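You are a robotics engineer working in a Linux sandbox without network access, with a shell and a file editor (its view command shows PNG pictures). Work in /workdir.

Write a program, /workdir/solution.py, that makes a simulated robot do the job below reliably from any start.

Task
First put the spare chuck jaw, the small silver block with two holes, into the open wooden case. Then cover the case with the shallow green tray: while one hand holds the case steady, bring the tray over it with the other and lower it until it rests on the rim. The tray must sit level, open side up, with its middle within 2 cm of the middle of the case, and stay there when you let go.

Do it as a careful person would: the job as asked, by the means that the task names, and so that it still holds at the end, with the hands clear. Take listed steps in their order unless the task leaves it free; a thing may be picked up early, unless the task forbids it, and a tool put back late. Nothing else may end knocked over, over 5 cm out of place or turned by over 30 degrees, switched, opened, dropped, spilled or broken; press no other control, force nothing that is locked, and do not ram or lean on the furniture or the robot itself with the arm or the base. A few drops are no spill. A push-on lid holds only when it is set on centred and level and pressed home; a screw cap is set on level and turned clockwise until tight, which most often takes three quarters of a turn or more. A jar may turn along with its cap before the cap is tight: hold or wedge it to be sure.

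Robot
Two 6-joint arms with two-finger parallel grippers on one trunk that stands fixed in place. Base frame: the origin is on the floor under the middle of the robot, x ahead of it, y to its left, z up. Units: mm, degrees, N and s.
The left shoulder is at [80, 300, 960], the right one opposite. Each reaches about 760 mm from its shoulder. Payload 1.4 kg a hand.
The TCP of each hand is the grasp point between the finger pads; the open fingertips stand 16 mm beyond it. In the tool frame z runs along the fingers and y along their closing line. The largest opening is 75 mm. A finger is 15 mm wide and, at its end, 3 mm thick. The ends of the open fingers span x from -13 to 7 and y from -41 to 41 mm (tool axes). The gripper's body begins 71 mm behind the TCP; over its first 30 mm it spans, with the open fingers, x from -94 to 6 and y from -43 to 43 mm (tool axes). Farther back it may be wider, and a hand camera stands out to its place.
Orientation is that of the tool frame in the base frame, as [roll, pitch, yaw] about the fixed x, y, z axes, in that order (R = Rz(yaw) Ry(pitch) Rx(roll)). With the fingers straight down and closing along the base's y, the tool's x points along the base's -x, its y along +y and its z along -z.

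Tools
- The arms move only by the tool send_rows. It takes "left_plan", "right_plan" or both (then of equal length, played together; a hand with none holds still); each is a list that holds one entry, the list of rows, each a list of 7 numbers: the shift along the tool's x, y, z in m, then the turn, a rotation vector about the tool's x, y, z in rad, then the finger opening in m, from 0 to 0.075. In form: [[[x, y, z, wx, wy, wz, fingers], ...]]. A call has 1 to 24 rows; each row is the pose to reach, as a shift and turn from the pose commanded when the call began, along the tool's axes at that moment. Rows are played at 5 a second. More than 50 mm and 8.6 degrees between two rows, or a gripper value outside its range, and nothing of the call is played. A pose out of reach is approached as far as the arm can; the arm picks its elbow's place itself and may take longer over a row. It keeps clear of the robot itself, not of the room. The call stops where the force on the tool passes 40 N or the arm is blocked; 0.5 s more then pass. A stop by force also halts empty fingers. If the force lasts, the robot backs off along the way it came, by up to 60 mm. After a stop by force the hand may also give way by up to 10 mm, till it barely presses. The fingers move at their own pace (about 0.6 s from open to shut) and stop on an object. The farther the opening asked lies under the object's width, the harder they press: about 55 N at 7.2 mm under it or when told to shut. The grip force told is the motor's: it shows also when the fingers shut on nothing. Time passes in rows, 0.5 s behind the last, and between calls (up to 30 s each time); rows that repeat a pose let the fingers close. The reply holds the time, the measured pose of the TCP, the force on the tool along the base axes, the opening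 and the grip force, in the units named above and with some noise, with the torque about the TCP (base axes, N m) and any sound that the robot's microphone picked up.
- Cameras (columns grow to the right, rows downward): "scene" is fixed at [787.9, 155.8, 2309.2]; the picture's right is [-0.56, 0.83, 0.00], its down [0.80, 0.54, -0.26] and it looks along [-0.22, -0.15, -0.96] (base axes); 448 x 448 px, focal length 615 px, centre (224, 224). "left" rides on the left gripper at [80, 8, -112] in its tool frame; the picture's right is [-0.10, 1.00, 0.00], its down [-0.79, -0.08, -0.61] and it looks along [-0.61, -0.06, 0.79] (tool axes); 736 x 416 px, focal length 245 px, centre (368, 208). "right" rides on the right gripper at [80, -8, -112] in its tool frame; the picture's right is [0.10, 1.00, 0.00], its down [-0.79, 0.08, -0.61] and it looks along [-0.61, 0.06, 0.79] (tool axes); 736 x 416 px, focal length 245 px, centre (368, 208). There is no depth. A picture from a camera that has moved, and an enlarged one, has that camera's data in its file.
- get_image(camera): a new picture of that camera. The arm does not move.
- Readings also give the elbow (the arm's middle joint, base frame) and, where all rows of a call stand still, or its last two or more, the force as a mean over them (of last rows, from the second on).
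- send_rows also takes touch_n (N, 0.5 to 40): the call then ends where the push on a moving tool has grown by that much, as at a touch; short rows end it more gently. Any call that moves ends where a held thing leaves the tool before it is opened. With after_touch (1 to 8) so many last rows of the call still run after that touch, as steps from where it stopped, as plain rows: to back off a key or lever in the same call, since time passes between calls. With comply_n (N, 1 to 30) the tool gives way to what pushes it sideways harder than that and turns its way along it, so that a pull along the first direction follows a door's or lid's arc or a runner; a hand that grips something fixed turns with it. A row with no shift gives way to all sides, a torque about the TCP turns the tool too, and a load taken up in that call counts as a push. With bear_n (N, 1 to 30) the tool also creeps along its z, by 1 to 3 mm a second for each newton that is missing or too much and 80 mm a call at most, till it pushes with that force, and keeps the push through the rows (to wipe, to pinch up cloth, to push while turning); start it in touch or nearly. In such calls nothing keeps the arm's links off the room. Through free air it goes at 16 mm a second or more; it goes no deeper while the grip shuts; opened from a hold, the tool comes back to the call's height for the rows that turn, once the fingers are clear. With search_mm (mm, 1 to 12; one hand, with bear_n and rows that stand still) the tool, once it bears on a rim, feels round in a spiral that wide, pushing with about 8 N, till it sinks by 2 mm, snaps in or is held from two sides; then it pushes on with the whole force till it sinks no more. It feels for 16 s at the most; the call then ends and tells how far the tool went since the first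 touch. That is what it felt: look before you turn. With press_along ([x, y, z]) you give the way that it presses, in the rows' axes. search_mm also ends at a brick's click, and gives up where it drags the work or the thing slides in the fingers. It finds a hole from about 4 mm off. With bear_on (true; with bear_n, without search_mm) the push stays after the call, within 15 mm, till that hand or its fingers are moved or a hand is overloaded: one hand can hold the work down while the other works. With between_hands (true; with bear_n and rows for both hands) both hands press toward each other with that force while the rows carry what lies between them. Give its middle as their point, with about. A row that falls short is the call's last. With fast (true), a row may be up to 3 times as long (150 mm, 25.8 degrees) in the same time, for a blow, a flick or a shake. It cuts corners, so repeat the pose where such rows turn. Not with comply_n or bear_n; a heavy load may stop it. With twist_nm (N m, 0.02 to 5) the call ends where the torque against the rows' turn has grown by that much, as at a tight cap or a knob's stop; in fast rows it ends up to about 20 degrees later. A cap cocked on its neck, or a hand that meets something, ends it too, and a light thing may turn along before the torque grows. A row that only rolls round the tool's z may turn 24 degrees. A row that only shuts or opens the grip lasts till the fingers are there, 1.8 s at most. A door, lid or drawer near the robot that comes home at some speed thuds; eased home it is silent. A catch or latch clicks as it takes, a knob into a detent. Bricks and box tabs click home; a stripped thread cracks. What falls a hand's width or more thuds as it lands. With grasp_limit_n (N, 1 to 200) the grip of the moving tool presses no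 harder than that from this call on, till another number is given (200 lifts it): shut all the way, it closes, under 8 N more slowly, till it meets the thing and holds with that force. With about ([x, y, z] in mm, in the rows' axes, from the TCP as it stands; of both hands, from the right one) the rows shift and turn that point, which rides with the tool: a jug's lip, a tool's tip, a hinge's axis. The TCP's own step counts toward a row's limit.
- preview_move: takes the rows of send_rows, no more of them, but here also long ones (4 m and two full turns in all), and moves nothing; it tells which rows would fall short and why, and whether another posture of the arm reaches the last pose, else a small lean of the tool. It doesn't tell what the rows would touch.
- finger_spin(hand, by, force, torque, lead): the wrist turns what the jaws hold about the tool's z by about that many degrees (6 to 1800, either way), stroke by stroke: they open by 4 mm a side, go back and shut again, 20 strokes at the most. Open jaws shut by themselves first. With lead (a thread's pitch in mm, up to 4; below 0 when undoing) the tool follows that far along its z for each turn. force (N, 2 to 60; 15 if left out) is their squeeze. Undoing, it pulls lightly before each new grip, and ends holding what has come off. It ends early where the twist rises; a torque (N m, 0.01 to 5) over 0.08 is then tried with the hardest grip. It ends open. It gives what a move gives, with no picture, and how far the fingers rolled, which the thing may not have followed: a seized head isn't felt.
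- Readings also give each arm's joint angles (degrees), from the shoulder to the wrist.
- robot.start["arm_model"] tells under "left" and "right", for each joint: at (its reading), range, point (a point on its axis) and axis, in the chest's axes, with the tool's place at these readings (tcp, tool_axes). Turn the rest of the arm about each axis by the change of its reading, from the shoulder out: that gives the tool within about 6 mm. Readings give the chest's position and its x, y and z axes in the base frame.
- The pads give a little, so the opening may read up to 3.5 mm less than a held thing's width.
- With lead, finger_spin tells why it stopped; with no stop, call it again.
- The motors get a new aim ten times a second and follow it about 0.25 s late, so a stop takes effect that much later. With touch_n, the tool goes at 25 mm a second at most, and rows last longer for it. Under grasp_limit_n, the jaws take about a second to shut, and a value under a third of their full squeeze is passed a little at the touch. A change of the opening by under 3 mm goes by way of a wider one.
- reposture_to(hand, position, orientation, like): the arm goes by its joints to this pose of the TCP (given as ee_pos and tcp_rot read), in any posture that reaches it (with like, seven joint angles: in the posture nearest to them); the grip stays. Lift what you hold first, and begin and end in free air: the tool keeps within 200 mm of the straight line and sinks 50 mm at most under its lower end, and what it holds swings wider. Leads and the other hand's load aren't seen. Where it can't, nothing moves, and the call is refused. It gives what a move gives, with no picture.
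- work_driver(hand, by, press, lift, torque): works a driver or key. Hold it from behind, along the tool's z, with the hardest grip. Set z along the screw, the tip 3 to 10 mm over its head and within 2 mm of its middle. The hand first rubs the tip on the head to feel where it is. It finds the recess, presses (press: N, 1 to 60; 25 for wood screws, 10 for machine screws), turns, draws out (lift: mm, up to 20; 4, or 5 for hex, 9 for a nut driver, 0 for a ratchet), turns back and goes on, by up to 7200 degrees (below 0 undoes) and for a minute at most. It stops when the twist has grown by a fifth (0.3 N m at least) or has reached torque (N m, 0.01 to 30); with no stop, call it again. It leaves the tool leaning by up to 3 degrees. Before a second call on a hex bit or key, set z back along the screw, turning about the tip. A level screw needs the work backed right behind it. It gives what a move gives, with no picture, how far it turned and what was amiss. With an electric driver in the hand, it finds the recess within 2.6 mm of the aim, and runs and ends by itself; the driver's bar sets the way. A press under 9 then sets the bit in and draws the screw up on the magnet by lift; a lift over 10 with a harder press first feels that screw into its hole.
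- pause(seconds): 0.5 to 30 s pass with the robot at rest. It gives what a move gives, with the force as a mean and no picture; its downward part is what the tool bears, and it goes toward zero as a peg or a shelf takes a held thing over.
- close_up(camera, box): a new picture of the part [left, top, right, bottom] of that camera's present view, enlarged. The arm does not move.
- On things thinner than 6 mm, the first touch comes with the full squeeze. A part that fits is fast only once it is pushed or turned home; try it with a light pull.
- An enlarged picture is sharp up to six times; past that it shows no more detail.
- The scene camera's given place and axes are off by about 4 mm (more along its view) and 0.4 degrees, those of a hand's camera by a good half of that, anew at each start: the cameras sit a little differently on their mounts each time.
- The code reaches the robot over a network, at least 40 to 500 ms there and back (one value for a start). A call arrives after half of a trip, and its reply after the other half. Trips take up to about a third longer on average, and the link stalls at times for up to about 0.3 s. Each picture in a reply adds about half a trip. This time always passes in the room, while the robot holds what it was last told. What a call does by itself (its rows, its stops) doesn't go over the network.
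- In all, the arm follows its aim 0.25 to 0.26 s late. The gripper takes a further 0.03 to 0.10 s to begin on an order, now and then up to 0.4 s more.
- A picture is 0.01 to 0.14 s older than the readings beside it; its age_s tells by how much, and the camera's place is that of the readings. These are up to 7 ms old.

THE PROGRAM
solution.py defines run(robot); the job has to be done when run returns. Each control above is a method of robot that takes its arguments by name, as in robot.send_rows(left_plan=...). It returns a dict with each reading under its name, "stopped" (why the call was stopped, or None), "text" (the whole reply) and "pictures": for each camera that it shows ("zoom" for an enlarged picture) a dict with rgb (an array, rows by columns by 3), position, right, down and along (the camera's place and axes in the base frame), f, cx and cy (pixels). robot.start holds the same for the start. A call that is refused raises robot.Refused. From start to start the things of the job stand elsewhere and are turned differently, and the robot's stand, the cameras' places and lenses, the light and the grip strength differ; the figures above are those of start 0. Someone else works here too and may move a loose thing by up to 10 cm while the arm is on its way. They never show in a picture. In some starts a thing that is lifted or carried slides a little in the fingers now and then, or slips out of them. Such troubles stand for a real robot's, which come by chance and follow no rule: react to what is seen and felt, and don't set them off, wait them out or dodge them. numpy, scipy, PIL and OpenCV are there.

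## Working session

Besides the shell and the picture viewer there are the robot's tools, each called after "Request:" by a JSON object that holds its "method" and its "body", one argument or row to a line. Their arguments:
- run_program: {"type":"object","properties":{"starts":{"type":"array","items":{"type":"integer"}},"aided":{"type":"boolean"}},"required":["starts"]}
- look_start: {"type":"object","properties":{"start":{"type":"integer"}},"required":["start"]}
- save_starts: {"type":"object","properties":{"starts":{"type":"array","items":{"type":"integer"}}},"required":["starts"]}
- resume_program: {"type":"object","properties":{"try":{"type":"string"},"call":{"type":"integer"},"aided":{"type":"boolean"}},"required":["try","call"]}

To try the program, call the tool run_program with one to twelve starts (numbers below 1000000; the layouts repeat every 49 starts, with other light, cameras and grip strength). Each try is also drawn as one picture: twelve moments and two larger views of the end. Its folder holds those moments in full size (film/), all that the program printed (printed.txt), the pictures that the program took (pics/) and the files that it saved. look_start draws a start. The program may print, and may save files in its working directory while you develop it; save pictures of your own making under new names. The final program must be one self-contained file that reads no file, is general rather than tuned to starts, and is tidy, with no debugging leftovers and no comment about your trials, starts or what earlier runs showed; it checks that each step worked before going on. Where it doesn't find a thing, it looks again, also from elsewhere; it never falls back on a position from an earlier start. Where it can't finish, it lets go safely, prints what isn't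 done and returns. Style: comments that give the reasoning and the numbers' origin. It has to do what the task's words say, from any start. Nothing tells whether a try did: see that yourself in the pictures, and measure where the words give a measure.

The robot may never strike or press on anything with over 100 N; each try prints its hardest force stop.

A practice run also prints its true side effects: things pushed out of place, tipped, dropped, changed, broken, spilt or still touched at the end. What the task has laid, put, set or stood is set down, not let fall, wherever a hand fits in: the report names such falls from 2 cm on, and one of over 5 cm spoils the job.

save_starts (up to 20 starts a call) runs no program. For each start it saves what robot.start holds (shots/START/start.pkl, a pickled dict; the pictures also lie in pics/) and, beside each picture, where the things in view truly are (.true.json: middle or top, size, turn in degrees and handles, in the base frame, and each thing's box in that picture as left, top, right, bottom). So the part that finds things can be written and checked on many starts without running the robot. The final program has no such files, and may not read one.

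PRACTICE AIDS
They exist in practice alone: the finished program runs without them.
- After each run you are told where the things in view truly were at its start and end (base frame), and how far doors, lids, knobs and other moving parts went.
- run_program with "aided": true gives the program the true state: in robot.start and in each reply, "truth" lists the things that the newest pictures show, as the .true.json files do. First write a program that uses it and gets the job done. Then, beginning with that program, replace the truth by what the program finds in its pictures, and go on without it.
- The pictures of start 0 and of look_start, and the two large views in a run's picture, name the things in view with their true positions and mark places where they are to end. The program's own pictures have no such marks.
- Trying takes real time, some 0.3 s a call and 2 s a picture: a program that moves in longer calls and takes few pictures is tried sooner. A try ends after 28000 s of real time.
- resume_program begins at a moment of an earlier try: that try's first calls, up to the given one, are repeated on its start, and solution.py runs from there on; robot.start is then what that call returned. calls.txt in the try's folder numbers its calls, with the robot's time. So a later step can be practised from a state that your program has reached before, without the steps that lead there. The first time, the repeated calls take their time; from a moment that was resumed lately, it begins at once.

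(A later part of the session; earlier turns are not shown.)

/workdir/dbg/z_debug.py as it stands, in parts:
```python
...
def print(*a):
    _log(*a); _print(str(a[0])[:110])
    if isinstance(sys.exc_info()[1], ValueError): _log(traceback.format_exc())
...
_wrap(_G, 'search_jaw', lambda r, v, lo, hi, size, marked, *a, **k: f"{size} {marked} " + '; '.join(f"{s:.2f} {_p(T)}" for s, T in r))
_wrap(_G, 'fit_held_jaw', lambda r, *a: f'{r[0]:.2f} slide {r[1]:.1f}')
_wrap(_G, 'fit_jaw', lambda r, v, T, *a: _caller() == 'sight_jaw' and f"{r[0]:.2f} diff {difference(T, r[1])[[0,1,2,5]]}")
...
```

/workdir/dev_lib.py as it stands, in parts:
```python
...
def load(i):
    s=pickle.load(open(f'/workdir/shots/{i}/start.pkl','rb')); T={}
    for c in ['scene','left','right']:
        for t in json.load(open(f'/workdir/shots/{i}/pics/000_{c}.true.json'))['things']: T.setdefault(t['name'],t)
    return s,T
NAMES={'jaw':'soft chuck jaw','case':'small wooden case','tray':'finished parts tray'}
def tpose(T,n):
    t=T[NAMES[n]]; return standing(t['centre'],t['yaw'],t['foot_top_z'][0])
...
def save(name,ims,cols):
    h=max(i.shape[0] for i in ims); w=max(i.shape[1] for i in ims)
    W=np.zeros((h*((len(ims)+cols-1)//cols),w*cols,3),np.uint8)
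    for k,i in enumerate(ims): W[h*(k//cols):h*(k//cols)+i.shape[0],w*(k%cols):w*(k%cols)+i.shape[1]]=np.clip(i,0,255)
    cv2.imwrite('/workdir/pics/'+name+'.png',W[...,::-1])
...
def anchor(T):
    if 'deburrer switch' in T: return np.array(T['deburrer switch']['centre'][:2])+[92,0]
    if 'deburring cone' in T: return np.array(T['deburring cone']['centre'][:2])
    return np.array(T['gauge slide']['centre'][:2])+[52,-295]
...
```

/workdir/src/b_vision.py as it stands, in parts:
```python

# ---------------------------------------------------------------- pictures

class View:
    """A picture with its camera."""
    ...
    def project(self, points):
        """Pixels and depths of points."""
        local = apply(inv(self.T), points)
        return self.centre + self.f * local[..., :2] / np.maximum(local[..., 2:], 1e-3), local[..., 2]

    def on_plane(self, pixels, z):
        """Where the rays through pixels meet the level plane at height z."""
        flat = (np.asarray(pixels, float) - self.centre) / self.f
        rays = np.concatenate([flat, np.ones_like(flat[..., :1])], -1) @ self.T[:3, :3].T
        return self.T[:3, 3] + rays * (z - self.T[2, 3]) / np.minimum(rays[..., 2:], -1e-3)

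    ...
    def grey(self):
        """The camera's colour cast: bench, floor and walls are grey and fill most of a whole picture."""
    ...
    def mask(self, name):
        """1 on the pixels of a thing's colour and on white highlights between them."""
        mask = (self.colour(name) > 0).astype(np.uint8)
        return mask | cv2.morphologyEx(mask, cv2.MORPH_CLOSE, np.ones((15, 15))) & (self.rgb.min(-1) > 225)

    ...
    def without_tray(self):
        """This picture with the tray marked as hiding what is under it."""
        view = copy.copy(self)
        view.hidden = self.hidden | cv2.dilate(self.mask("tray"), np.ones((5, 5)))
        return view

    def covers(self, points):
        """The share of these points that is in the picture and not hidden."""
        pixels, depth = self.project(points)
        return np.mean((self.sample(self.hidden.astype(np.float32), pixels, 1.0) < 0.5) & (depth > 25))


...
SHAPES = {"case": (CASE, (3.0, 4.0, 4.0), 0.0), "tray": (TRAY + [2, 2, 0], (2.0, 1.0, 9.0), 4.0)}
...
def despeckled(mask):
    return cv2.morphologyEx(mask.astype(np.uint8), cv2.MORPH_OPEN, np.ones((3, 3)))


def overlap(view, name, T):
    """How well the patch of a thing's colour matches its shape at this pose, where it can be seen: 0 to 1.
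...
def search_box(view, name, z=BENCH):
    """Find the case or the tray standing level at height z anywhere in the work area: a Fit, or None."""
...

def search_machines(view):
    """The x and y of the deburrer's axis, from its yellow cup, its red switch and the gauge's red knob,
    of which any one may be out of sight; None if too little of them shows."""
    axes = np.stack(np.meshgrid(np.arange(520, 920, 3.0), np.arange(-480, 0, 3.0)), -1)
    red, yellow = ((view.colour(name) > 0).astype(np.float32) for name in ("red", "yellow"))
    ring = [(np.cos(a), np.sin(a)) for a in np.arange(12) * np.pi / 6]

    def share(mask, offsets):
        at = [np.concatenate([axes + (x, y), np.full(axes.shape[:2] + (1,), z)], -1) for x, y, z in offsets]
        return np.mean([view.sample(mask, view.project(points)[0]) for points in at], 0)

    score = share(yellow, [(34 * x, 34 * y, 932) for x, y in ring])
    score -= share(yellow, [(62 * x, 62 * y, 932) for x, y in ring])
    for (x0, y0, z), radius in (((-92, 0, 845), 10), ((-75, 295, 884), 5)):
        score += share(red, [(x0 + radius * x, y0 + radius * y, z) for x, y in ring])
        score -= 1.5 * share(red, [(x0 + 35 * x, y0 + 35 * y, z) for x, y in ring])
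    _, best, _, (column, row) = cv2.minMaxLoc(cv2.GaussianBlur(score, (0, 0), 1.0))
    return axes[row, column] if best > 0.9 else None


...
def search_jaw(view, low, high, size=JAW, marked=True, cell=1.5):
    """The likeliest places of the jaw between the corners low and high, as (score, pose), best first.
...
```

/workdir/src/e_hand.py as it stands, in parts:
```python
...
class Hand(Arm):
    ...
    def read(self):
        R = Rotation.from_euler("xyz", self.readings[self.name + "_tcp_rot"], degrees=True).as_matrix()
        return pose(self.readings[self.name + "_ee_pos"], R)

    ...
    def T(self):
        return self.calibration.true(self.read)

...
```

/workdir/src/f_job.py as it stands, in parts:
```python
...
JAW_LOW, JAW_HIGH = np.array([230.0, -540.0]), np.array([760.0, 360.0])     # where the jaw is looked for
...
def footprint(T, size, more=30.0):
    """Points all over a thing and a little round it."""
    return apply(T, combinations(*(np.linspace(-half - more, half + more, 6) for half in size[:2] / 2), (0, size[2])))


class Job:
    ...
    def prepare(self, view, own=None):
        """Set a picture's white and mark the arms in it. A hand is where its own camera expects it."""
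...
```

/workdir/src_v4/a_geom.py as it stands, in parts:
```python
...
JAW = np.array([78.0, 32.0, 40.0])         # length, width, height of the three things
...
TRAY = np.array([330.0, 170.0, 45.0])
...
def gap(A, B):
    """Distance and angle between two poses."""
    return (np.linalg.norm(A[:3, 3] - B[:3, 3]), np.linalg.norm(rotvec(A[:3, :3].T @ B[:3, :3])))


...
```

View /workdir/pics/x1.png

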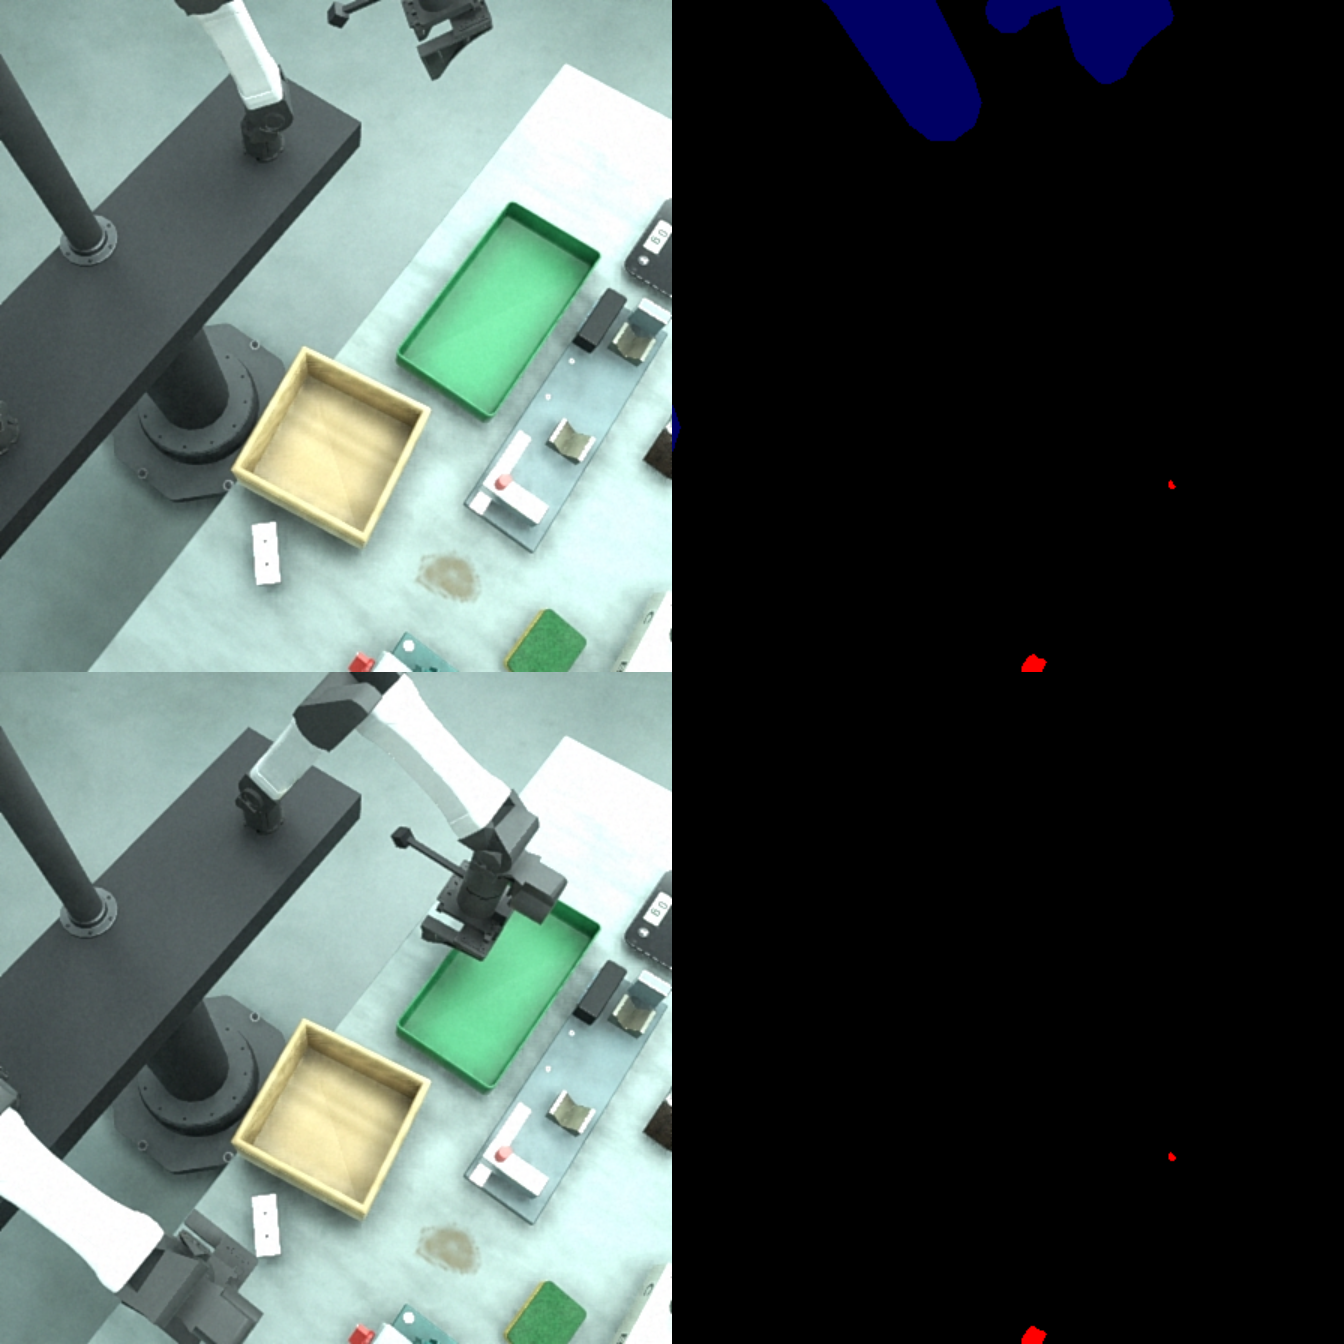

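Request:
{"method": "save_starts", "body": {
  "starts": [1000,1001,1002,1003,1004,1005,1006,1007,1008,1009,1010,1011,1012,1013,1014,1015,1016,1017,1018,1019]
}}

```text
shots/1000: start.pkl, pics/000_scene.true.json, pics/000_right.true.json, pics/000_left.true.json
shots/1001: start.pkl, pics/000_scene.true.json, pics/000_right.true.json, pics/000_left.true.json
shots/1002: start.pkl, pics/000_scene.true.json, pics/000_right.true.json, pics/000_left.true.json
shots/1003: start.pkl, pics/000_scene.true.json, pics/000_right.true.json, pics/000_left.true.json
shots/1004: start.pkl, pics/000_scene.true.json, pics/000_right.true.json, pics/000_left.true.json
shots/1005: start.pkl, pics/000_scene.true.json, pics/000_right.true.json, pics/000_left.true.json
shots/1006: start.pkl, pics/000_scene.true.json, pics/000_right.true.json, pics/000_left.true.json
shots/1007: start.pkl, pics/000_scene.true.json, pics/000_right.true.json, pics/000_left.true.json
shots/1008: start.pkl, pics/000_scene.true.json, pics/000_right.true.json, pics/000_left.true.json
shots/1009: start.pkl, pics/000_scene.true.json, pics/000_right.true.json, pics/000_left.true.json
shots/1010: start.pkl, pics/000_scene.true.json, pics/000_right.true.json, pics/000_left.true.json
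shots/1011: start.pkl, pics/000_scene.true.json, pics/000_right.true.json, pics/000_left.true.json
shots/1012: start.pkl, pics/000_scene.true.json, pics/000_right.true.json, pics/000_left.true.json
shots/1013: start.pkl, pics/000_scene.true.json, pics/000_right.true.json, pics/000_left.true.json
shots/1014: start.pkl, pics/000_scene.true.json, pics/000_right.true.json, pics/000_left.true.json
shots/1015: start.pkl, pics/000_scene.true.json, pics/000_right.true.json, pics/000_left.true.json
shots/1016: start.pkl, pics/000_scene.true.json, pics/000_right.true.json, pics/000_left.true.json
shots/1017: start.pkl, pics/000_scene.true.json, pics/000_right.true.json, pics/000_left.true.json
shots/1018: start.pkl, pics/000_scene.true.json, pics/000_right.true.json, pics/000_left.true.json
shots/1019: start.pkl, pics/000_scene.true.json, pics/000_right.true.json, pics/000_left.true.json
```

Request:
{"method": "save_starts", "body": {
  "starts": [1020,1021,1022,1023,1024,1025,1026,1027,1028,1029,1030,1031,1032,1033,1034,1035,1036,1037,1038,1039]
}}

```text
shots/1020: start.pkl, pics/000_scene.true.json, pics/000_right.true.json, pics/000_left.true.json
shots/1021: start.pkl, pics/000_scene.true.json, pics/000_right.true.json, pics/000_left.true.json
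start 1022: the simulator could not run this start; take another
shots/1023: start.pkl, pics/000_scene.true.json, pics/000_right.true.json, pics/000_left.true.json
shots/1024: start.pkl, pics/000_scene.true.json, pics/000_right.true.json, pics/000_left.true.json
shots/1025: start.pkl, pics/000_scene.true.json, pics/000_right.true.json, pics/000_left.true.json
shots/1026: start.pkl, pics/000_scene.true.json, pics/000_right.true.json, pics/000_left.true.json
shots/1027: start.pkl, pics/000_scene.true.json, pics/000_right.true.json, pics/000_left.true.json
shots/1028: start.pkl, pics/000_scene.true.json, pics/000_right.true.json, pics/000_left.true.json
shots/1029: start.pkl, pics/000_scene.true.json, pics/000_right.true.json, pics/000_left.true.json
shots/1030: start.pkl, pics/000_scene.true.json, pics/000_right.true.json, pics/000_left.true.json
shots/1031: start.pkl, pics/000_scene.true.json, pics/000_right.true.json, pics/000_left.true.json
shots/1032: start.pkl, pics/000_scene.true.json, pics/000_right.true.json, pics/000_left.true.json
shots/1033: start.pkl, pics/000_scene.true.json, pics/000_right.true.json, pics/000_left.true.json
shots/1034: start.pkl, pics/000_scene.true.json, pics/000_right.true.json, pics/000_left.true.json
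shots/1035: start.pkl, pics/000_scene.true.json, pics/000_right.true.json, pics/000_left.true.json
shots/1036: start.pkl, pics/000_scene.true.json, pics/000_right.true.json, pics/000_left.true.json
shots/1037: start.pkl, pics/000_scene.true.json, pics/000_right.true.json, pics/000_left.true.json
shots/1038: start.pkl, pics/000_scene.true.json, pics/000_right.true.json, pics/000_left.true.json
shots/1039: start.pkl, pics/000_scene.true.json, pics/000_right.true.json, pics/000_left.true.json
```

Request:
{"method": "save_starts", "body": {
  "starts": [1040,1041,1042,1043,1044,1045,1046,1047,1048,1049,1050,1051,1052,1053,1054,1055,1056,1057,1058,1059]
}}

```text
shots/1040: start.pkl, pics/000_scene.true.json, pics/000_right.true.json, pics/000_left.true.json
shots/1041: start.pkl, pics/000_scene.true.json, pics/000_right.true.json, pics/000_left.true.json
shots/1042: start.pkl, pics/000_scene.true.json, pics/000_right.true.json, pics/000_left.true.json
shots/1043: start.pkl, pics/000_scene.true.json, pics/000_right.true.json, pics/000_left.true.json
shots/1044: start.pkl, pics/000_scene.true.json, pics/000_right.true.json, pics/000_left.true.json
shots/1045: start.pkl, pics/000_scene.true.json, pics/000_right.true.json, pics/000_left.true.json
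shots/1046: start.pkl, pics/000_scene.true.json, pics/000_right.true.json, pics/000_left.true.json
shots/1047: start.pkl, pics/000_scene.true.json, pics/000_right.true.json, pics/000_left.true.json
shots/1048: start.pkl, pics/000_scene.true.json, pics/000_right.true.json, pics/000_left.true.json
shots/1049: start.pkl, pics/000_scene.true.json, pics/000_right.true.json, pics/000_left.true.json
shots/1050: start.pkl, pics/000_scene.true.json, pics/000_right.true.json, pics/000_left.true.json
shots/1051: start.pkl, pics/000_scene.true.json, pics/000_right.true.json, pics/000_left.true.json
shots/1052: start.pkl, pics/000_scene.true.json, pics/000_right.true.json, pics/000_left.true.json
shots/1053: start.pkl, pics/000_scene.true.json, pics/000_right.true.json, pics/000_left.true.json
shots/1054: start.pkl, pics/000_scene.true.json, pics/000_right.true.json, pics/000_left.true.json
shots/1055: start.pkl, pics/000_scene.true.json, pics/000_right.true.json, pics/000_left.true.json
shots/1056: start.pkl, pics/000_scene.true.json, pics/000_right.true.json, pics/000_left.true.json
shots/1057: start.pkl, pics/000_scene.true.json, pics/000_right.true.json, pics/000_left.true.json
shots/1058: start.pkl, pics/000_scene.true.json, pics/000_right.true.json, pics/000_left.true.json
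shots/1059: start.pkl, pics/000_scene.true.json, pics/000_right.true.json, pics/000_left.true.json
```

Request:
{"method": "save_starts", "body": {
  "starts": [1060,1061,1062,1063,1064,1065,1066,1067,1068,1069,1070,1071,1072,1073,1074,1075,1076,1077,1078,1079]
}}

```text
shots/1060: start.pkl, pics/000_scene.true.json, pics/000_right.true.json, pics/000_left.true.json
shots/1061: start.pkl, pics/000_scene.true.json, pics/000_right.true.json, pics/000_left.true.json
shots/1062: start.pkl, pics/000_scene.true.json, pics/000_right.true.json, pics/000_left.true.json
shots/1063: start.pkl, pics/000_scene.true.json, pics/000_right.true.json, pics/000_left.true.json
shots/1064: start.pkl, pics/000_scene.true.json, pics/000_right.true.json, pics/000_left.true.json
shots/1065: start.pkl, pics/000_scene.true.json, pics/000_right.true.json, pics/000_left.true.json
shots/1066: start.pkl, pics/000_scene.true.json, pics/000_right.true.json, pics/000_left.true.json
shots/1067: start.pkl, pics/000_scene.true.json, pics/000_right.true.json, pics/000_left.true.json
shots/1068: start.pkl, pics/000_scene.true.json, pics/000_right.true.json, pics/000_left.true.json
shots/1069: start.pkl, pics/000_scene.true.json, pics/000_right.true.json, pics/000_left.true.json
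shots/1070: start.pkl, pics/000_scene.true.json, pics/000_right.true.json, pics/000_left.true.json
shots/1071: start.pkl, pics/000_scene.true.json, pics/000_right.true.json, pics/000_left.true.json
shots/1072: start.pkl, pics/000_scene.true.json, pics/000_right.true.json, pics/000_left.true.json
shots/1073: start.pkl, pics/000_scene.true.json, pics/000_right.true.json, pics/000_left.true.json
shots/1074: start.pkl, pics/000_scene.true.json, pics/000_right.true.json, pics/000_left.true.json
shots/1075: start.pkl, pics/000_scene.true.json, pics/000_right.true.json, pics/000_left.true.json
shots/1076: start.pkl, pics/000_scene.true.json, pics/000_right.true.json, pics/000_left.true.json
shots/1077: start.pkl, pics/000_scene.true.json, pics/000_right.true.json, pics/000_left.true.json
shots/1078: start.pkl, pics/000_scene.true.json, pics/000_right.true.json, pics/000_left.true.json
shots/1079: start.pkl, pics/000_scene.true.json, pics/000_right.true.json, pics/000_left.true.json
```

Request:
{"method": "save_starts", "body": {
  "starts": [1080,1081,1082,1083,1084,1085,1086,1087,1088,1089,1090,1091,1092,1093,1094,1095,1096,1097]
}}

```text
shots/1080: start.pkl, pics/000_scene.true.json, pics/000_right.true.json, pics/000_left.true.json
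shots/1081: start.pkl, pics/000_scene.true.json, pics/000_right.true.json, pics/000_left.true.json
shots/1082: start.pkl, pics/000_scene.true.json, pics/000_right.true.json, pics/000_left.true.json
shots/1083: start.pkl, pics/000_scene.true.json, pics/000_right.true.json, pics/000_left.true.json
shots/1084: start.pkl, pics/000_scene.true.json, pics/000_right.true.json, pics/000_left.true.json
shots/1085: start.pkl, pics/000_scene.true.json, pics/000_right.true.json, pics/000_left.true.json
shots/1086: start.pkl, pics/000_scene.true.json, pics/000_right.true.json, pics/000_left.true.json
shots/1087: start.pkl, pics/000_scene.true.json, pics/000_right.true.json, pics/000_left.true.json
shots/1088: start.pkl, pics/000_scene.true.json, pics/000_right.true.json, pics/000_left.true.json
shots/1089: start.pkl, pics/000_scene.true.json, pics/000_right.true.json, pics/000_left.true.json
shots/1090: start.pkl, pics/000_scene.true.json, pics/000_right.true.json, pics/000_left.true.json
shots/1091: start.pkl, pics/000_scene.true.json, pics/000_right.true.json, pics/000_left.true.json
shots/1092: start.pkl, pics/000_scene.true.json, pics/000_right.true.json, pics/000_left.true.json
shots/1093: start.pkl, pics/000_scene.true.json, pics/000_right.true.json, pics/000_left.true.json
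shots/1094: start.pkl, pics/000_scene.true.json, pics/000_right.true.json, pics/000_left.true.json
shots/1095: start.pkl, pics/000_scene.true.json, pics/000_right.true.json, pics/000_left.true.json
shots/1096: start.pkl, pics/000_scene.true.json, pics/000_right.true.json, pics/000_left.true.json
shots/1097: start.pkl, pics/000_scene.true.json, pics/000_right.true.json, pics/000_left.true.json
```

```bash
cd /workdir; cat > dev_v1.py <<'E'
# machine search over all saved starts
from dev_lib import *
import os,inspect
src=open('src/b_vision.py').read(); a=src.index('def search_machines'); b=src.index('\n\n\n',a)
exec(src[a:b].replace('return axes[row, column] if','return (best, axes[row, column]) if True else 0 if'))
res=[]
for i in sorted(int(d) for d in os.listdir('shots')):
    try: s,T=load(i)
    except Exception: continue
    v=View(s['pictures']['scene']); v.white=v.grey()
    try: A=anchor(T)
    except KeyError: print(i,'no anchor'); continue
    sc,ax=search_machines(v)
    vis=[round(v.covers(np.array([[*(A+(x,y)),z]])),1) for x,y,z in ((0,0,932),(-92,0,845),(-75,295,884))]
    res.append((sc,i,ax-A,A,vis,v.T[:3,3].round(),v.f))
res.sort(key=lambda r:r[0])
for r in res[:22]: print(f'{r[0]:.2f}',*r[1:])
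print(len(res),'max err',max(np.abs(r[2]).max() for r in res[22:]))
A=np.array([r[3] for r in res]); print(np.unique(A.round(-1),axis=0).tolist())
E
python3 dev_v1.py
```

```text
0.73 1015 [ -23. -274.] [ 690. -140.] [np.float64(1.0), np.float64(1.0), np.float64(1.0)] [ 488.  264. 1957.] 368.5
0.80 1091 [-1.  6.] [ 740. -240.] [np.float64(1.0), np.float64(1.0), np.float64(1.0)] [ 779.    3. 1844.] 452.7
0.86 48 [-4. -3.] [ 740. -240.] [np.float64(0.0), np.float64(1.0), np.float64(1.0)] [ 598. -230. 1868.] 494.4
0.88 1042 [-1.  6.] [ 740. -240.] [np.float64(1.0), np.float64(1.0), np.float64(1.0)] [ 720.    0. 1866.] 455.1
0.95 1068 [3. 2.] [ 790. -290.] [np.float64(0.0), np.float64(0.0), np.float64(1.0)] [1077.  468. 1508.] 524.2
0.97 1026 [ -14. -283.] [ 690. -140.] [np.float64(1.0), np.float64(1.0), np.float64(1.0)] [ 602.   60. 2049.] 420.0
1.02 2 [ 2. 10.] [ 740. -190.] [np.float64(1.0), np.float64(1.0), np.float64(1.0)] [ 647.   37. 2029.] 483.4
1.17 1066 [-7.  0.] [ 740. -240.] [np.float64(1.0), np.float64(1.0), np.float64(1.0)] [ 701.  -10. 1890.] 432.2
1.19 39 [9. 8.] [ 790. -290.] [np.float64(0.0), np.float64(1.0), np.float64(1.0)] [1173.   71. 1522.] 414.9
1.25 1006 [-5.  4.] [ 690. -190.] [np.float64(1.0), np.float64(1.0), np.float64(1.0)] [ 686.   94. 1940.] 438.6
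1.33 11 [ 5. -2.] [ 740. -340.] [np.float64(0.0), np.float64(1.0), np.float64(1.0)] [ 930.  566. 1615.] 469.0
1.36 37 [-7.  9.] [ 740. -240.] [np.float64(1.0), np.float64(1.0), np.float64(1.0)] [ 548.   59. 1923.] 378.4
1.51 1017 [-1. -6.] [ 740. -240.] [np.float64(1.0), np.float64(1.0), np.float64(1.0)] [ 493. -295. 1852.] 449.1
1.51 1078 [-7. -2.] [ 740. -340.] [np.float64(1.0), np.float64(1.0), np.float64(1.0)] [ 751.   29. 1968.] 434.4
1.53 1024 [2. 1.] [ 740. -340.] [np.float64(0.0), np.float64(1.0), np.float64(1.0)] [ 551. -209. 1851.] 424.2
1.55 1046 [-3. 10.] [ 640. -190.] [np.float64(1.0), np.float64(1.0), np.float64(1.0)] [ 336.   82. 1989.] 390.8
1.62 1080 [-4. -2.] [ 740. -190.] [np.float64(1.0), np.float64(1.0), np.float64(1.0)] [ 731. -323. 1974.] 527.3
1.72 1096 [-5.  0.] [ 690. -240.] [np.float64(0.0), np.float64(1.0), np.float64(1.0)] [ 660.  315. 1987.] 497.9
1.77 30 [ 7. -7.] [ 690. -140.] [np.float64(1.0), np.float64(1.0), np.float64(1.0)] [ 563.  292. 1961.] 524.0
1.77 1030 [-1.  1.] [ 740. -340.] [np.float64(0.0), np.float64(1.0), np.float64(1.0)] [ 286. -186. 2007.] 548.0
1.78 1075 [-2. -4.] [ 690. -140.] [np.float64(1.0), np.float64(1.0), np.float64(1.0)] [ 561.  330. 2002.] 422.0
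1.84 1086 [-2. -5.] [ 690. -190.] [np.float64(1.0), np.float64(1.0), np.float64(1.0)] [ 284. -335. 2349.] 615.4
146 max err 16.0
[[640.0, -190.0], [640.0, -140.0], [690.0, -240.0], [690.0, -190.0], [690.0, -140.0], [740.0, -340.0], [740.0, -240.0], [740.0, -190.0], [790.0, -290.0], [790.0, -190.0]]
```

```bash
cd /workdir && cat > dev_x8.py <<'E'
from dev_lib import *
ims=[]
for i in (1015,1091,1042,1068,1026,2,1066,39,1006,11,37,1017):
    s,T=load(i); v=View(s['pictures']['scene']); A=anchor(T); im=v.rgb.copy()
    for x,y,z in ((0,0,932),(-92,0,845),(-75,295,884)):
        u=v.project(np.array([*(A+(x,y)),z]))[0]; cv2.circle(im,tuple(u.astype(int)),18,(255,0,255),1)
    cv2.putText(im,str(i),(3,14),0,.5,(255,0,0),1); ims.append(im)
save('x1',ims,4)
E
python3 dev_x8.py
```

```text
(no output)
```

View /workdir/pics/x1.png

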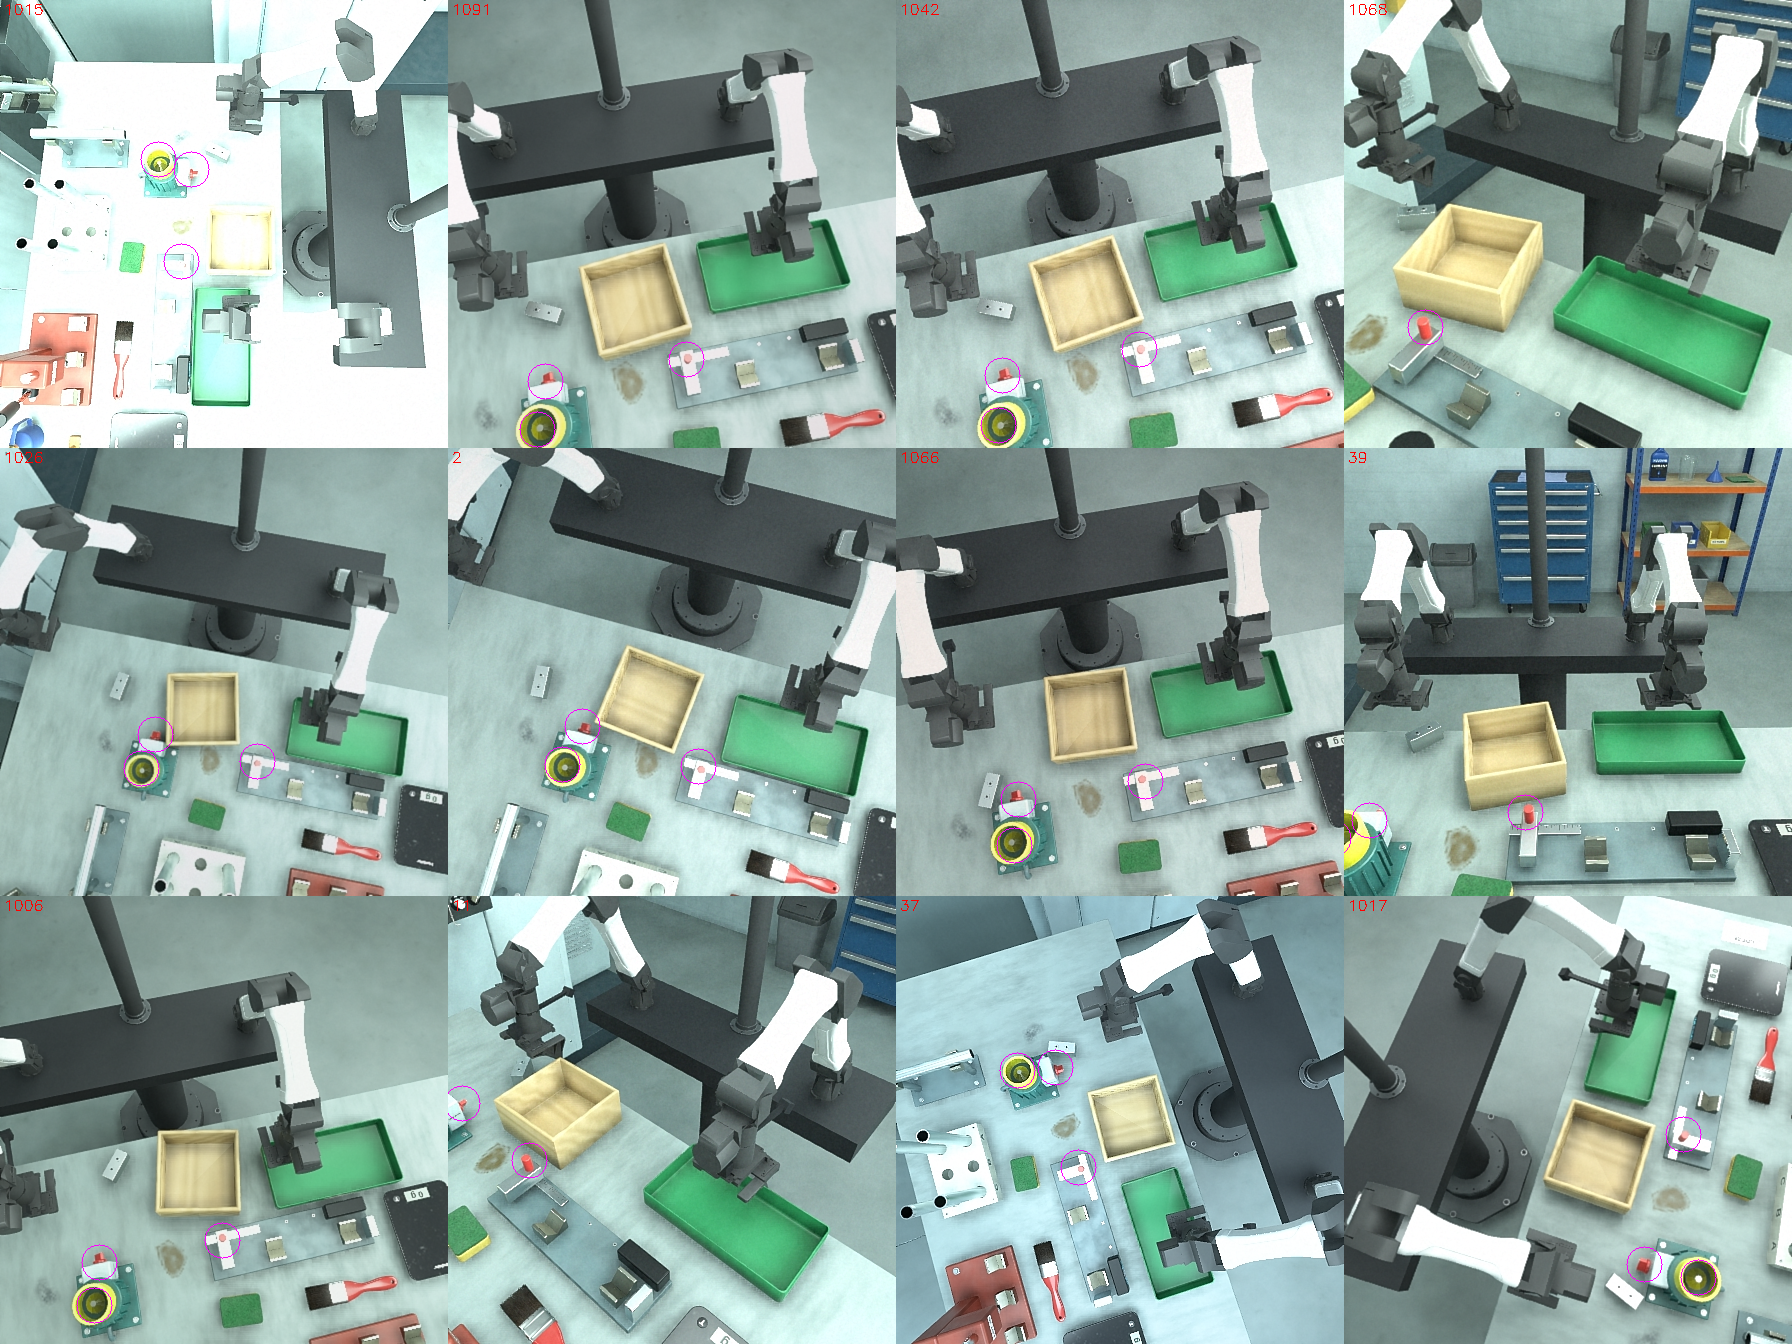

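```bash
cd /workdir && cat > dev_v2.py <<'E'
# case, tray and jaw finders over all saved starts (start pictures, arms in the way)
from dev_lib import *
import os,sys
class R:
    def __init__(s,st): s.start=st
for i in [int(a) for a in sys.argv[1:]] or sorted(int(d) for d in os.listdir('shots')):
    try: s,T=load(i)
    except Exception: continue
    j=Job(R(s)); v=j.prepare(View(s['pictures']['scene'])); out=[]; bad=False
    for n in ('case','tray'):
        w=v.without_tray() if n=='case' else v
        f=search_box(w,n); G=tpose(T,n)
        if f is None: out.append(f'{n} NONE'); bad=True; continue
        e=np.linalg.norm((f.T-G)[:2,3]); o=overlap(w,n,f.T)
        out.append(f'{n} err {e:.0f} share {f.share:.2f} seen {f.seen:.0f} ov {o:.2f} cov {w.covers(footprint(G,SHAPES[n][0],0)):.2f}'); bad|=e>13 or f.share<0.8 or o<0.82
    if 'jaw' in os.environ.get('J',''):
        G=tpose(T,'jaw') if NAMES['jaw'] in T else None
        if G is not None:
            c=search_jaw(v,JAW_LOW,JAW_HIGH); k=[n for n,(sc,P) in enumerate(c) if gap(P,G)[0]<20]
            out.append(f"jaw {k} {c[k[0]][0] if k else 0:.2f} cov {v.covers(footprint(G,JAW,0)):.2f}"); bad|=(not k or c[k[0]][0]<0.3) and v.covers(footprint(G,JAW,0))>0.8
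    if bad or sys.argv[1:]: print(i,' | '.join(out),f'white {np.mean(v.rgb.min(-1)>250):.2f}',flush=True)
E
time J=jaw python3 dev_v2.py
```

```text
Traceback (most recent call last):
  File "/workdir/dev_v2.py", line 9, in <module>
    j=Job(R(s)); v=j.prepare(View(s['pictures']['scene'])); out=[]; bad=False
  File "/workdir/src/f_job.py", line 25, in __init__
    self.troubles = (Setback, robot.Refused, ValueError)
                              ^^^^^^^^^^^^^
AttributeError: 'R' object has no attribute 'Refused'

real	0m0.506s
user	0m0.624s
sys	0m0.053s
```

```bash
cd /workdir && sed -i 's/^class R:/class R:\n    Refused=KeyError/' dev_v2.py && time J=jaw python3 dev_v2.py
```

```text
16 case err 13 share 1.00 seen 600 ov 0.97 cov 0.85 | tray err 16 share 1.00 seen 660 ov 0.94 cov 0.78 | jaw [0] 0.79 cov 1.00 white 0.03
28 case err 13 share 1.00 seen 468 ov 0.97 cov 0.69 | tray err 15 share 1.00 seen 756 ov 0.94 cov 0.86 | jaw [0] 0.82 cov 1.00 white 0.00
30 case err 11 share 1.00 seen 772 ov 0.98 cov 0.92 | tray err 13 share 1.00 seen 760 ov 0.95 cov 0.86 | jaw [0] 0.82 cov 1.00 white 0.00
46 case err 3 share 0.97 seen 896 ov 0.93 cov 1.00 | tray err 3 share 1.00 seen 544 ov 0.95 cov 0.57 | jaw [] 0.00 cov 0.81 white 0.02
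1000 case err 12 share 1.00 seen 920 ov 0.97 cov 0.99 | tray err 18 share 1.00 seen 472 ov 0.92 cov 0.58 | jaw [0] 0.74 cov 1.00 white 0.02
1002 case err 8 share 0.97 seen 904 ov 0.95 cov 1.00 | tray NONE | jaw [] 0.00 cov 0.06 white 0.03
1003 case err 11 share 1.00 seen 500 ov 0.97 cov 0.58 | tray err 13 share 1.00 seen 684 ov 0.95 cov 0.88 | jaw [0] 0.84 cov 1.00 white 0.02
1009 case err 15 share 1.00 seen 796 ov 0.97 cov 0.99 | tray err 15 share 1.00 seen 536 ov 0.95 cov 0.51 | jaw [0] 0.72 cov 1.00 white 0.04
1015 case NONE | tray NONE | jaw [0] 0.43 cov 1.00 white 0.43
1020 case err 7 share 0.99 seen 916 ov 0.96 cov 1.00 | tray err 10 share 1.00 seen 472 ov 0.82 cov 0.44 | jaw [0] 0.59 cov 1.00 white 0.00
1023 case err 15 share 0.94 seen 876 ov 0.92 cov 1.00 | tray err 13 share 1.00 seen 604 ov 0.92 cov 0.64 | jaw [0] 0.67 cov 1.00 white 0.00
1059 case err 17 share 1.00 seen 728 ov 0.94 cov 0.83 | tray err 13 share 1.00 seen 736 ov 0.94 cov 0.78 | jaw [0] 0.83 cov 1.00 white 0.00
1063 case err 15 share 1.00 seen 560 ov 0.95 cov 0.69 | tray err 14 share 1.00 seen 720 ov 0.94 cov 0.88 | jaw [0] 0.85 cov 1.00 white 0.00
1069 case err 5 share 0.98 seen 908 ov 0.96 cov 1.00 | tray NONE | jaw [0] 0.83 cov 1.00 white 0.02
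1071 case err 15 share 1.00 seen 360 ov 0.95 cov 0.50 | tray err 15 share 1.00 seen 724 ov 0.96 cov 0.83 | jaw [0] 0.80 cov 1.00 white 0.00
1086 case err 3 share 1.00 seen 928 ov 0.95 cov 1.00 | tray NONE | jaw [0] 0.73 cov 1.00 white 0.02
real	3m58.264s
user	4m18.077s
sys	0m12.069s
```

```bash
cd /workdir && cat > dev_x8.py <<'E'
from dev_lib import *
import os
ims=[]
for i in (1002,1069,1086,1015):
    s,T=load(i); v=View(s['pictures']['scene']); v.white=v.grey(); print(i,v.white*100)
    ims.append(v.rgb)
    ims.append(np.dstack([v.mask('case')*255.,v.mask('tray')*255.,0*v.hidden]))
for c in ('left','right'): ims.append(cv2.resize(np.float32(s['pictures'][c]['rgb']),(448,253)))
save('x1',ims,4)
w=[]
for i in sorted(int(d) for d in os.listdir('shots')):
    try: s,T=load(i)
    except Exception: continue
    w.append((round(float(np.mean(np.asarray(s['pictures']['scene']['rgb']).min(-1)>245)),2),i,[round(float(np.mean(np.asarray(s['pictures'][c]['rgb']).min(-1)>245)),2) for c in ('left','right')]))
print(sorted(w)[-10:]); print(sorted(w,key=lambda x:max(x[2]))[-6:])
E
python3 dev_x8.py
```

```text
1002 [ 89.3 107.2 103.8]
1069 [ 92.2 105.4 102.8]
1086 [ 89.1 106.  105. ]
1015 [ 88.9 106.9 104.5]
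[(0.05, 1064, [0.01, 0.04]), (0.05, 1068, [0.0, 0.02]), (0.05, 1085, [0.02, 0.01]), (0.06, 9, [0.0, 0.0]), (0.06, 27, [0.0, 0.0]), (0.06, 1027, [0.01, 0.01]), (0.07, 1025, [0.02, 0.0]), (0.08, 1013, [0.01, 0.0]), (0.09, 48, [0.01, 0.0]), (0.46, 1015, [0.02, 0.0])]
[(0.0, 1037, [0.06, 0.01]), (0.04, 1076, [0.01, 0.06]), (0.0, 8, [0.08, 0.0]), (0.02, 1067, [0.1, 0.01]), (0.05, 37, [0.13, 0.09]), (0.0, 1065, [0.0, 0.26])]
```

View /workdir/pics/x1.png

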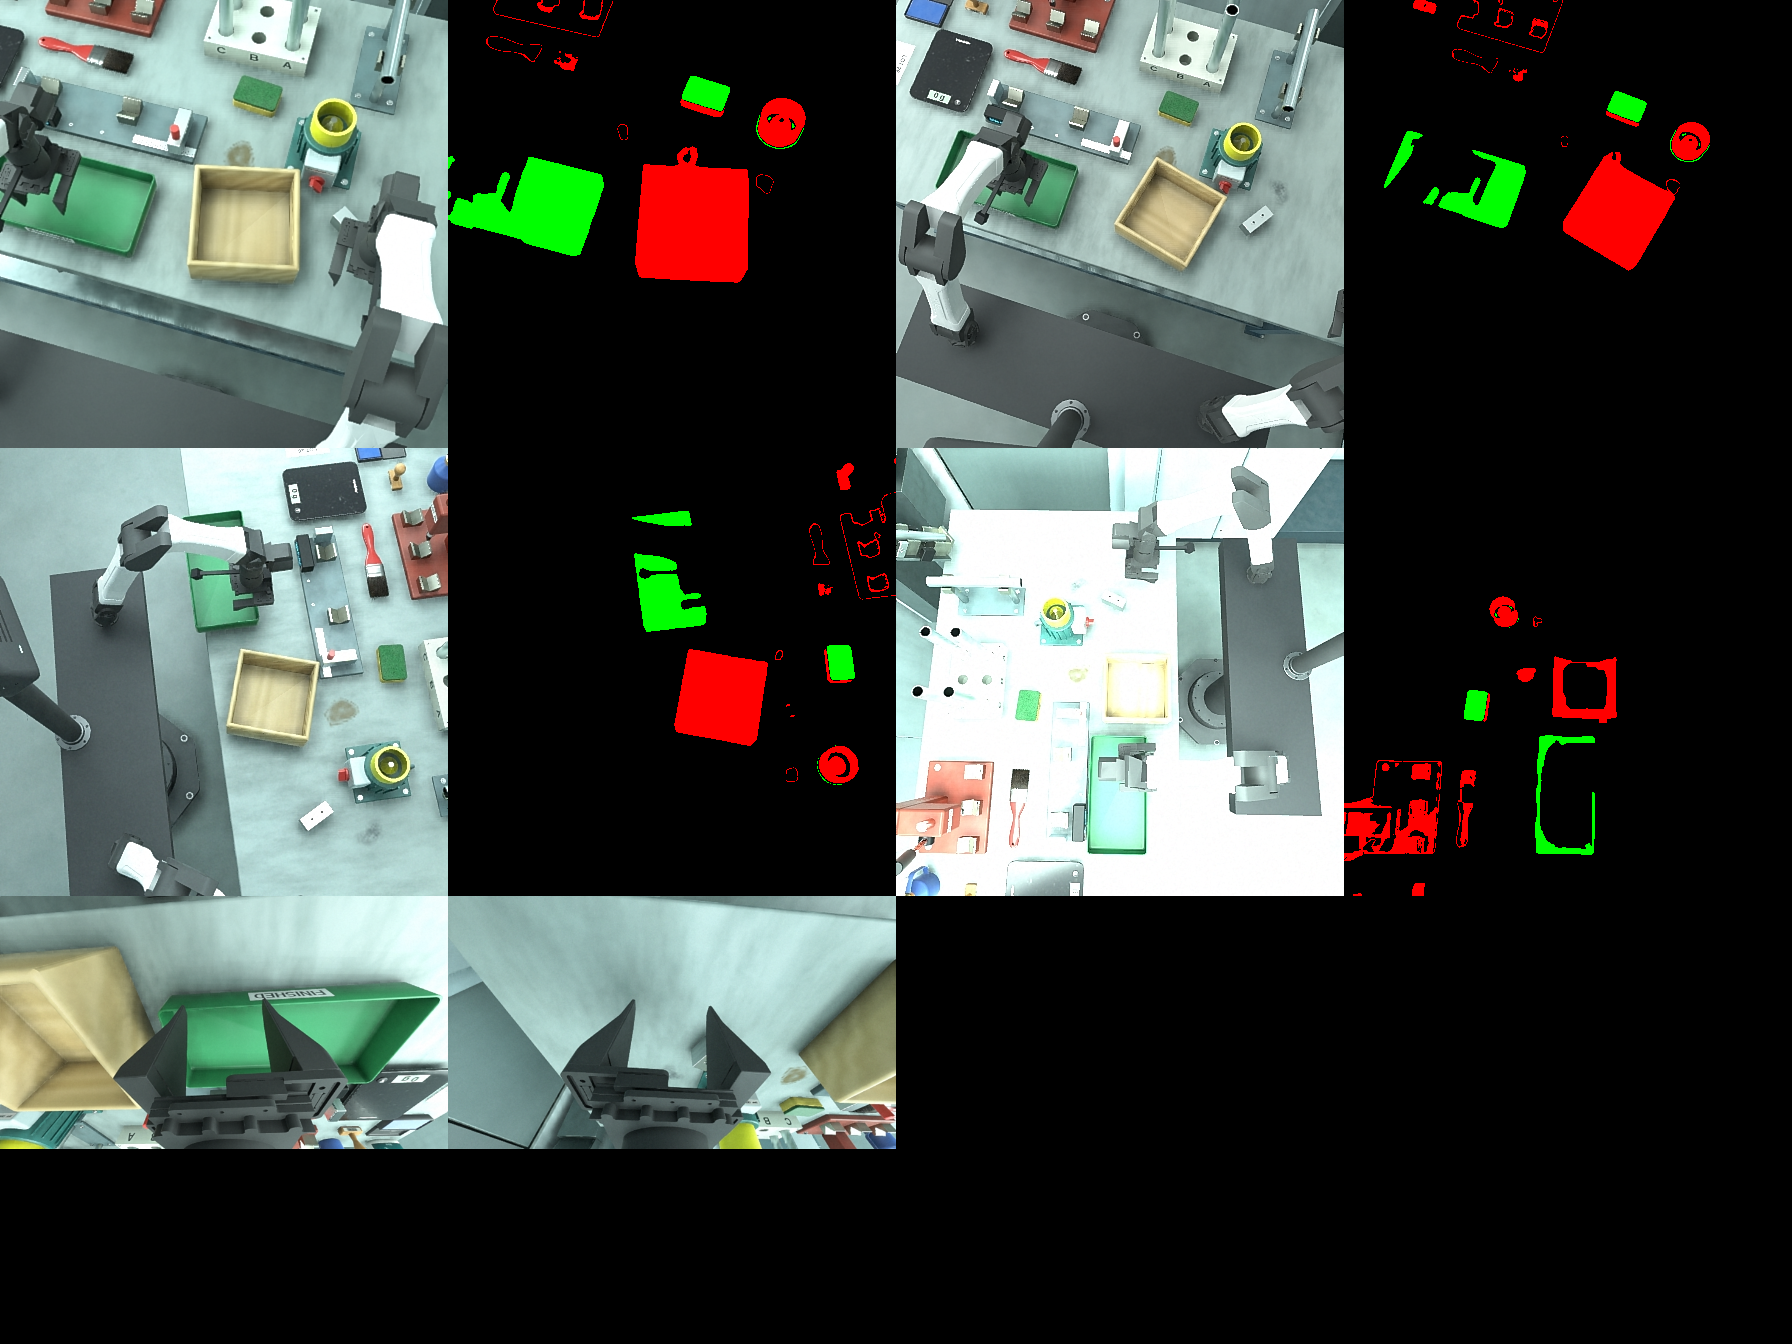

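```bash
cd /workdir && cat > dev_x8.py <<'E'
from dev_lib import *
class R:
    Refused=KeyError
    def __init__(s,st): s.start=st
for i in (1002,1069,1086):
    s,T=load(i); j=Job(R(s)); view=j.prepare(View(s['pictures']['scene']))
    mask = despeckled(view.mask('tray') & (view.hidden == 0))
    count, labels, stats, middles = cv2.connectedComponentsWithStats(mask)
    print(i,[(int(stats[k,4]),view.on_plane(middles[k],822)[:2].round().tolist()) for k in range(1,count)], tpose(T,'tray')[:2,3], view.covers(footprint(tpose(T,'tray'),TRAY,0)))
s,T=load(1015); v=View(s['pictures']['scene'])
print(v.rgb[385,210],v.rgb[360,210],v.rgb[340,235],v.rgb[390,235], v.rgb[240,240],v.rgb[215,240],v.rgb[300,170],v.rgb[120,200])
E
python3 dev_x8.py
```

```text
1002 [(1120, [792.0, -18.0]), (6578, [445.0, 211.0])] [446. 287.] 0.5416666666666666
1069 [(776, [789.0, -18.0]), (35, [533.0, 513.0]), (2175, [448.0, 228.0])] [451. 347.] 0.3611111111111111
1086 [(75, [441.0, 568.0]), (1876, [350.0, 289.0]), (845, [784.0, 79.0])] [371. 401.] 0.3333333333333333
[183. 253. 245.] [190. 255. 255.] [238. 255. 255.] [191. 255. 242.] [255. 255. 255.] [255. 255. 243.] [252. 255. 255.] [254. 255. 255.]
```

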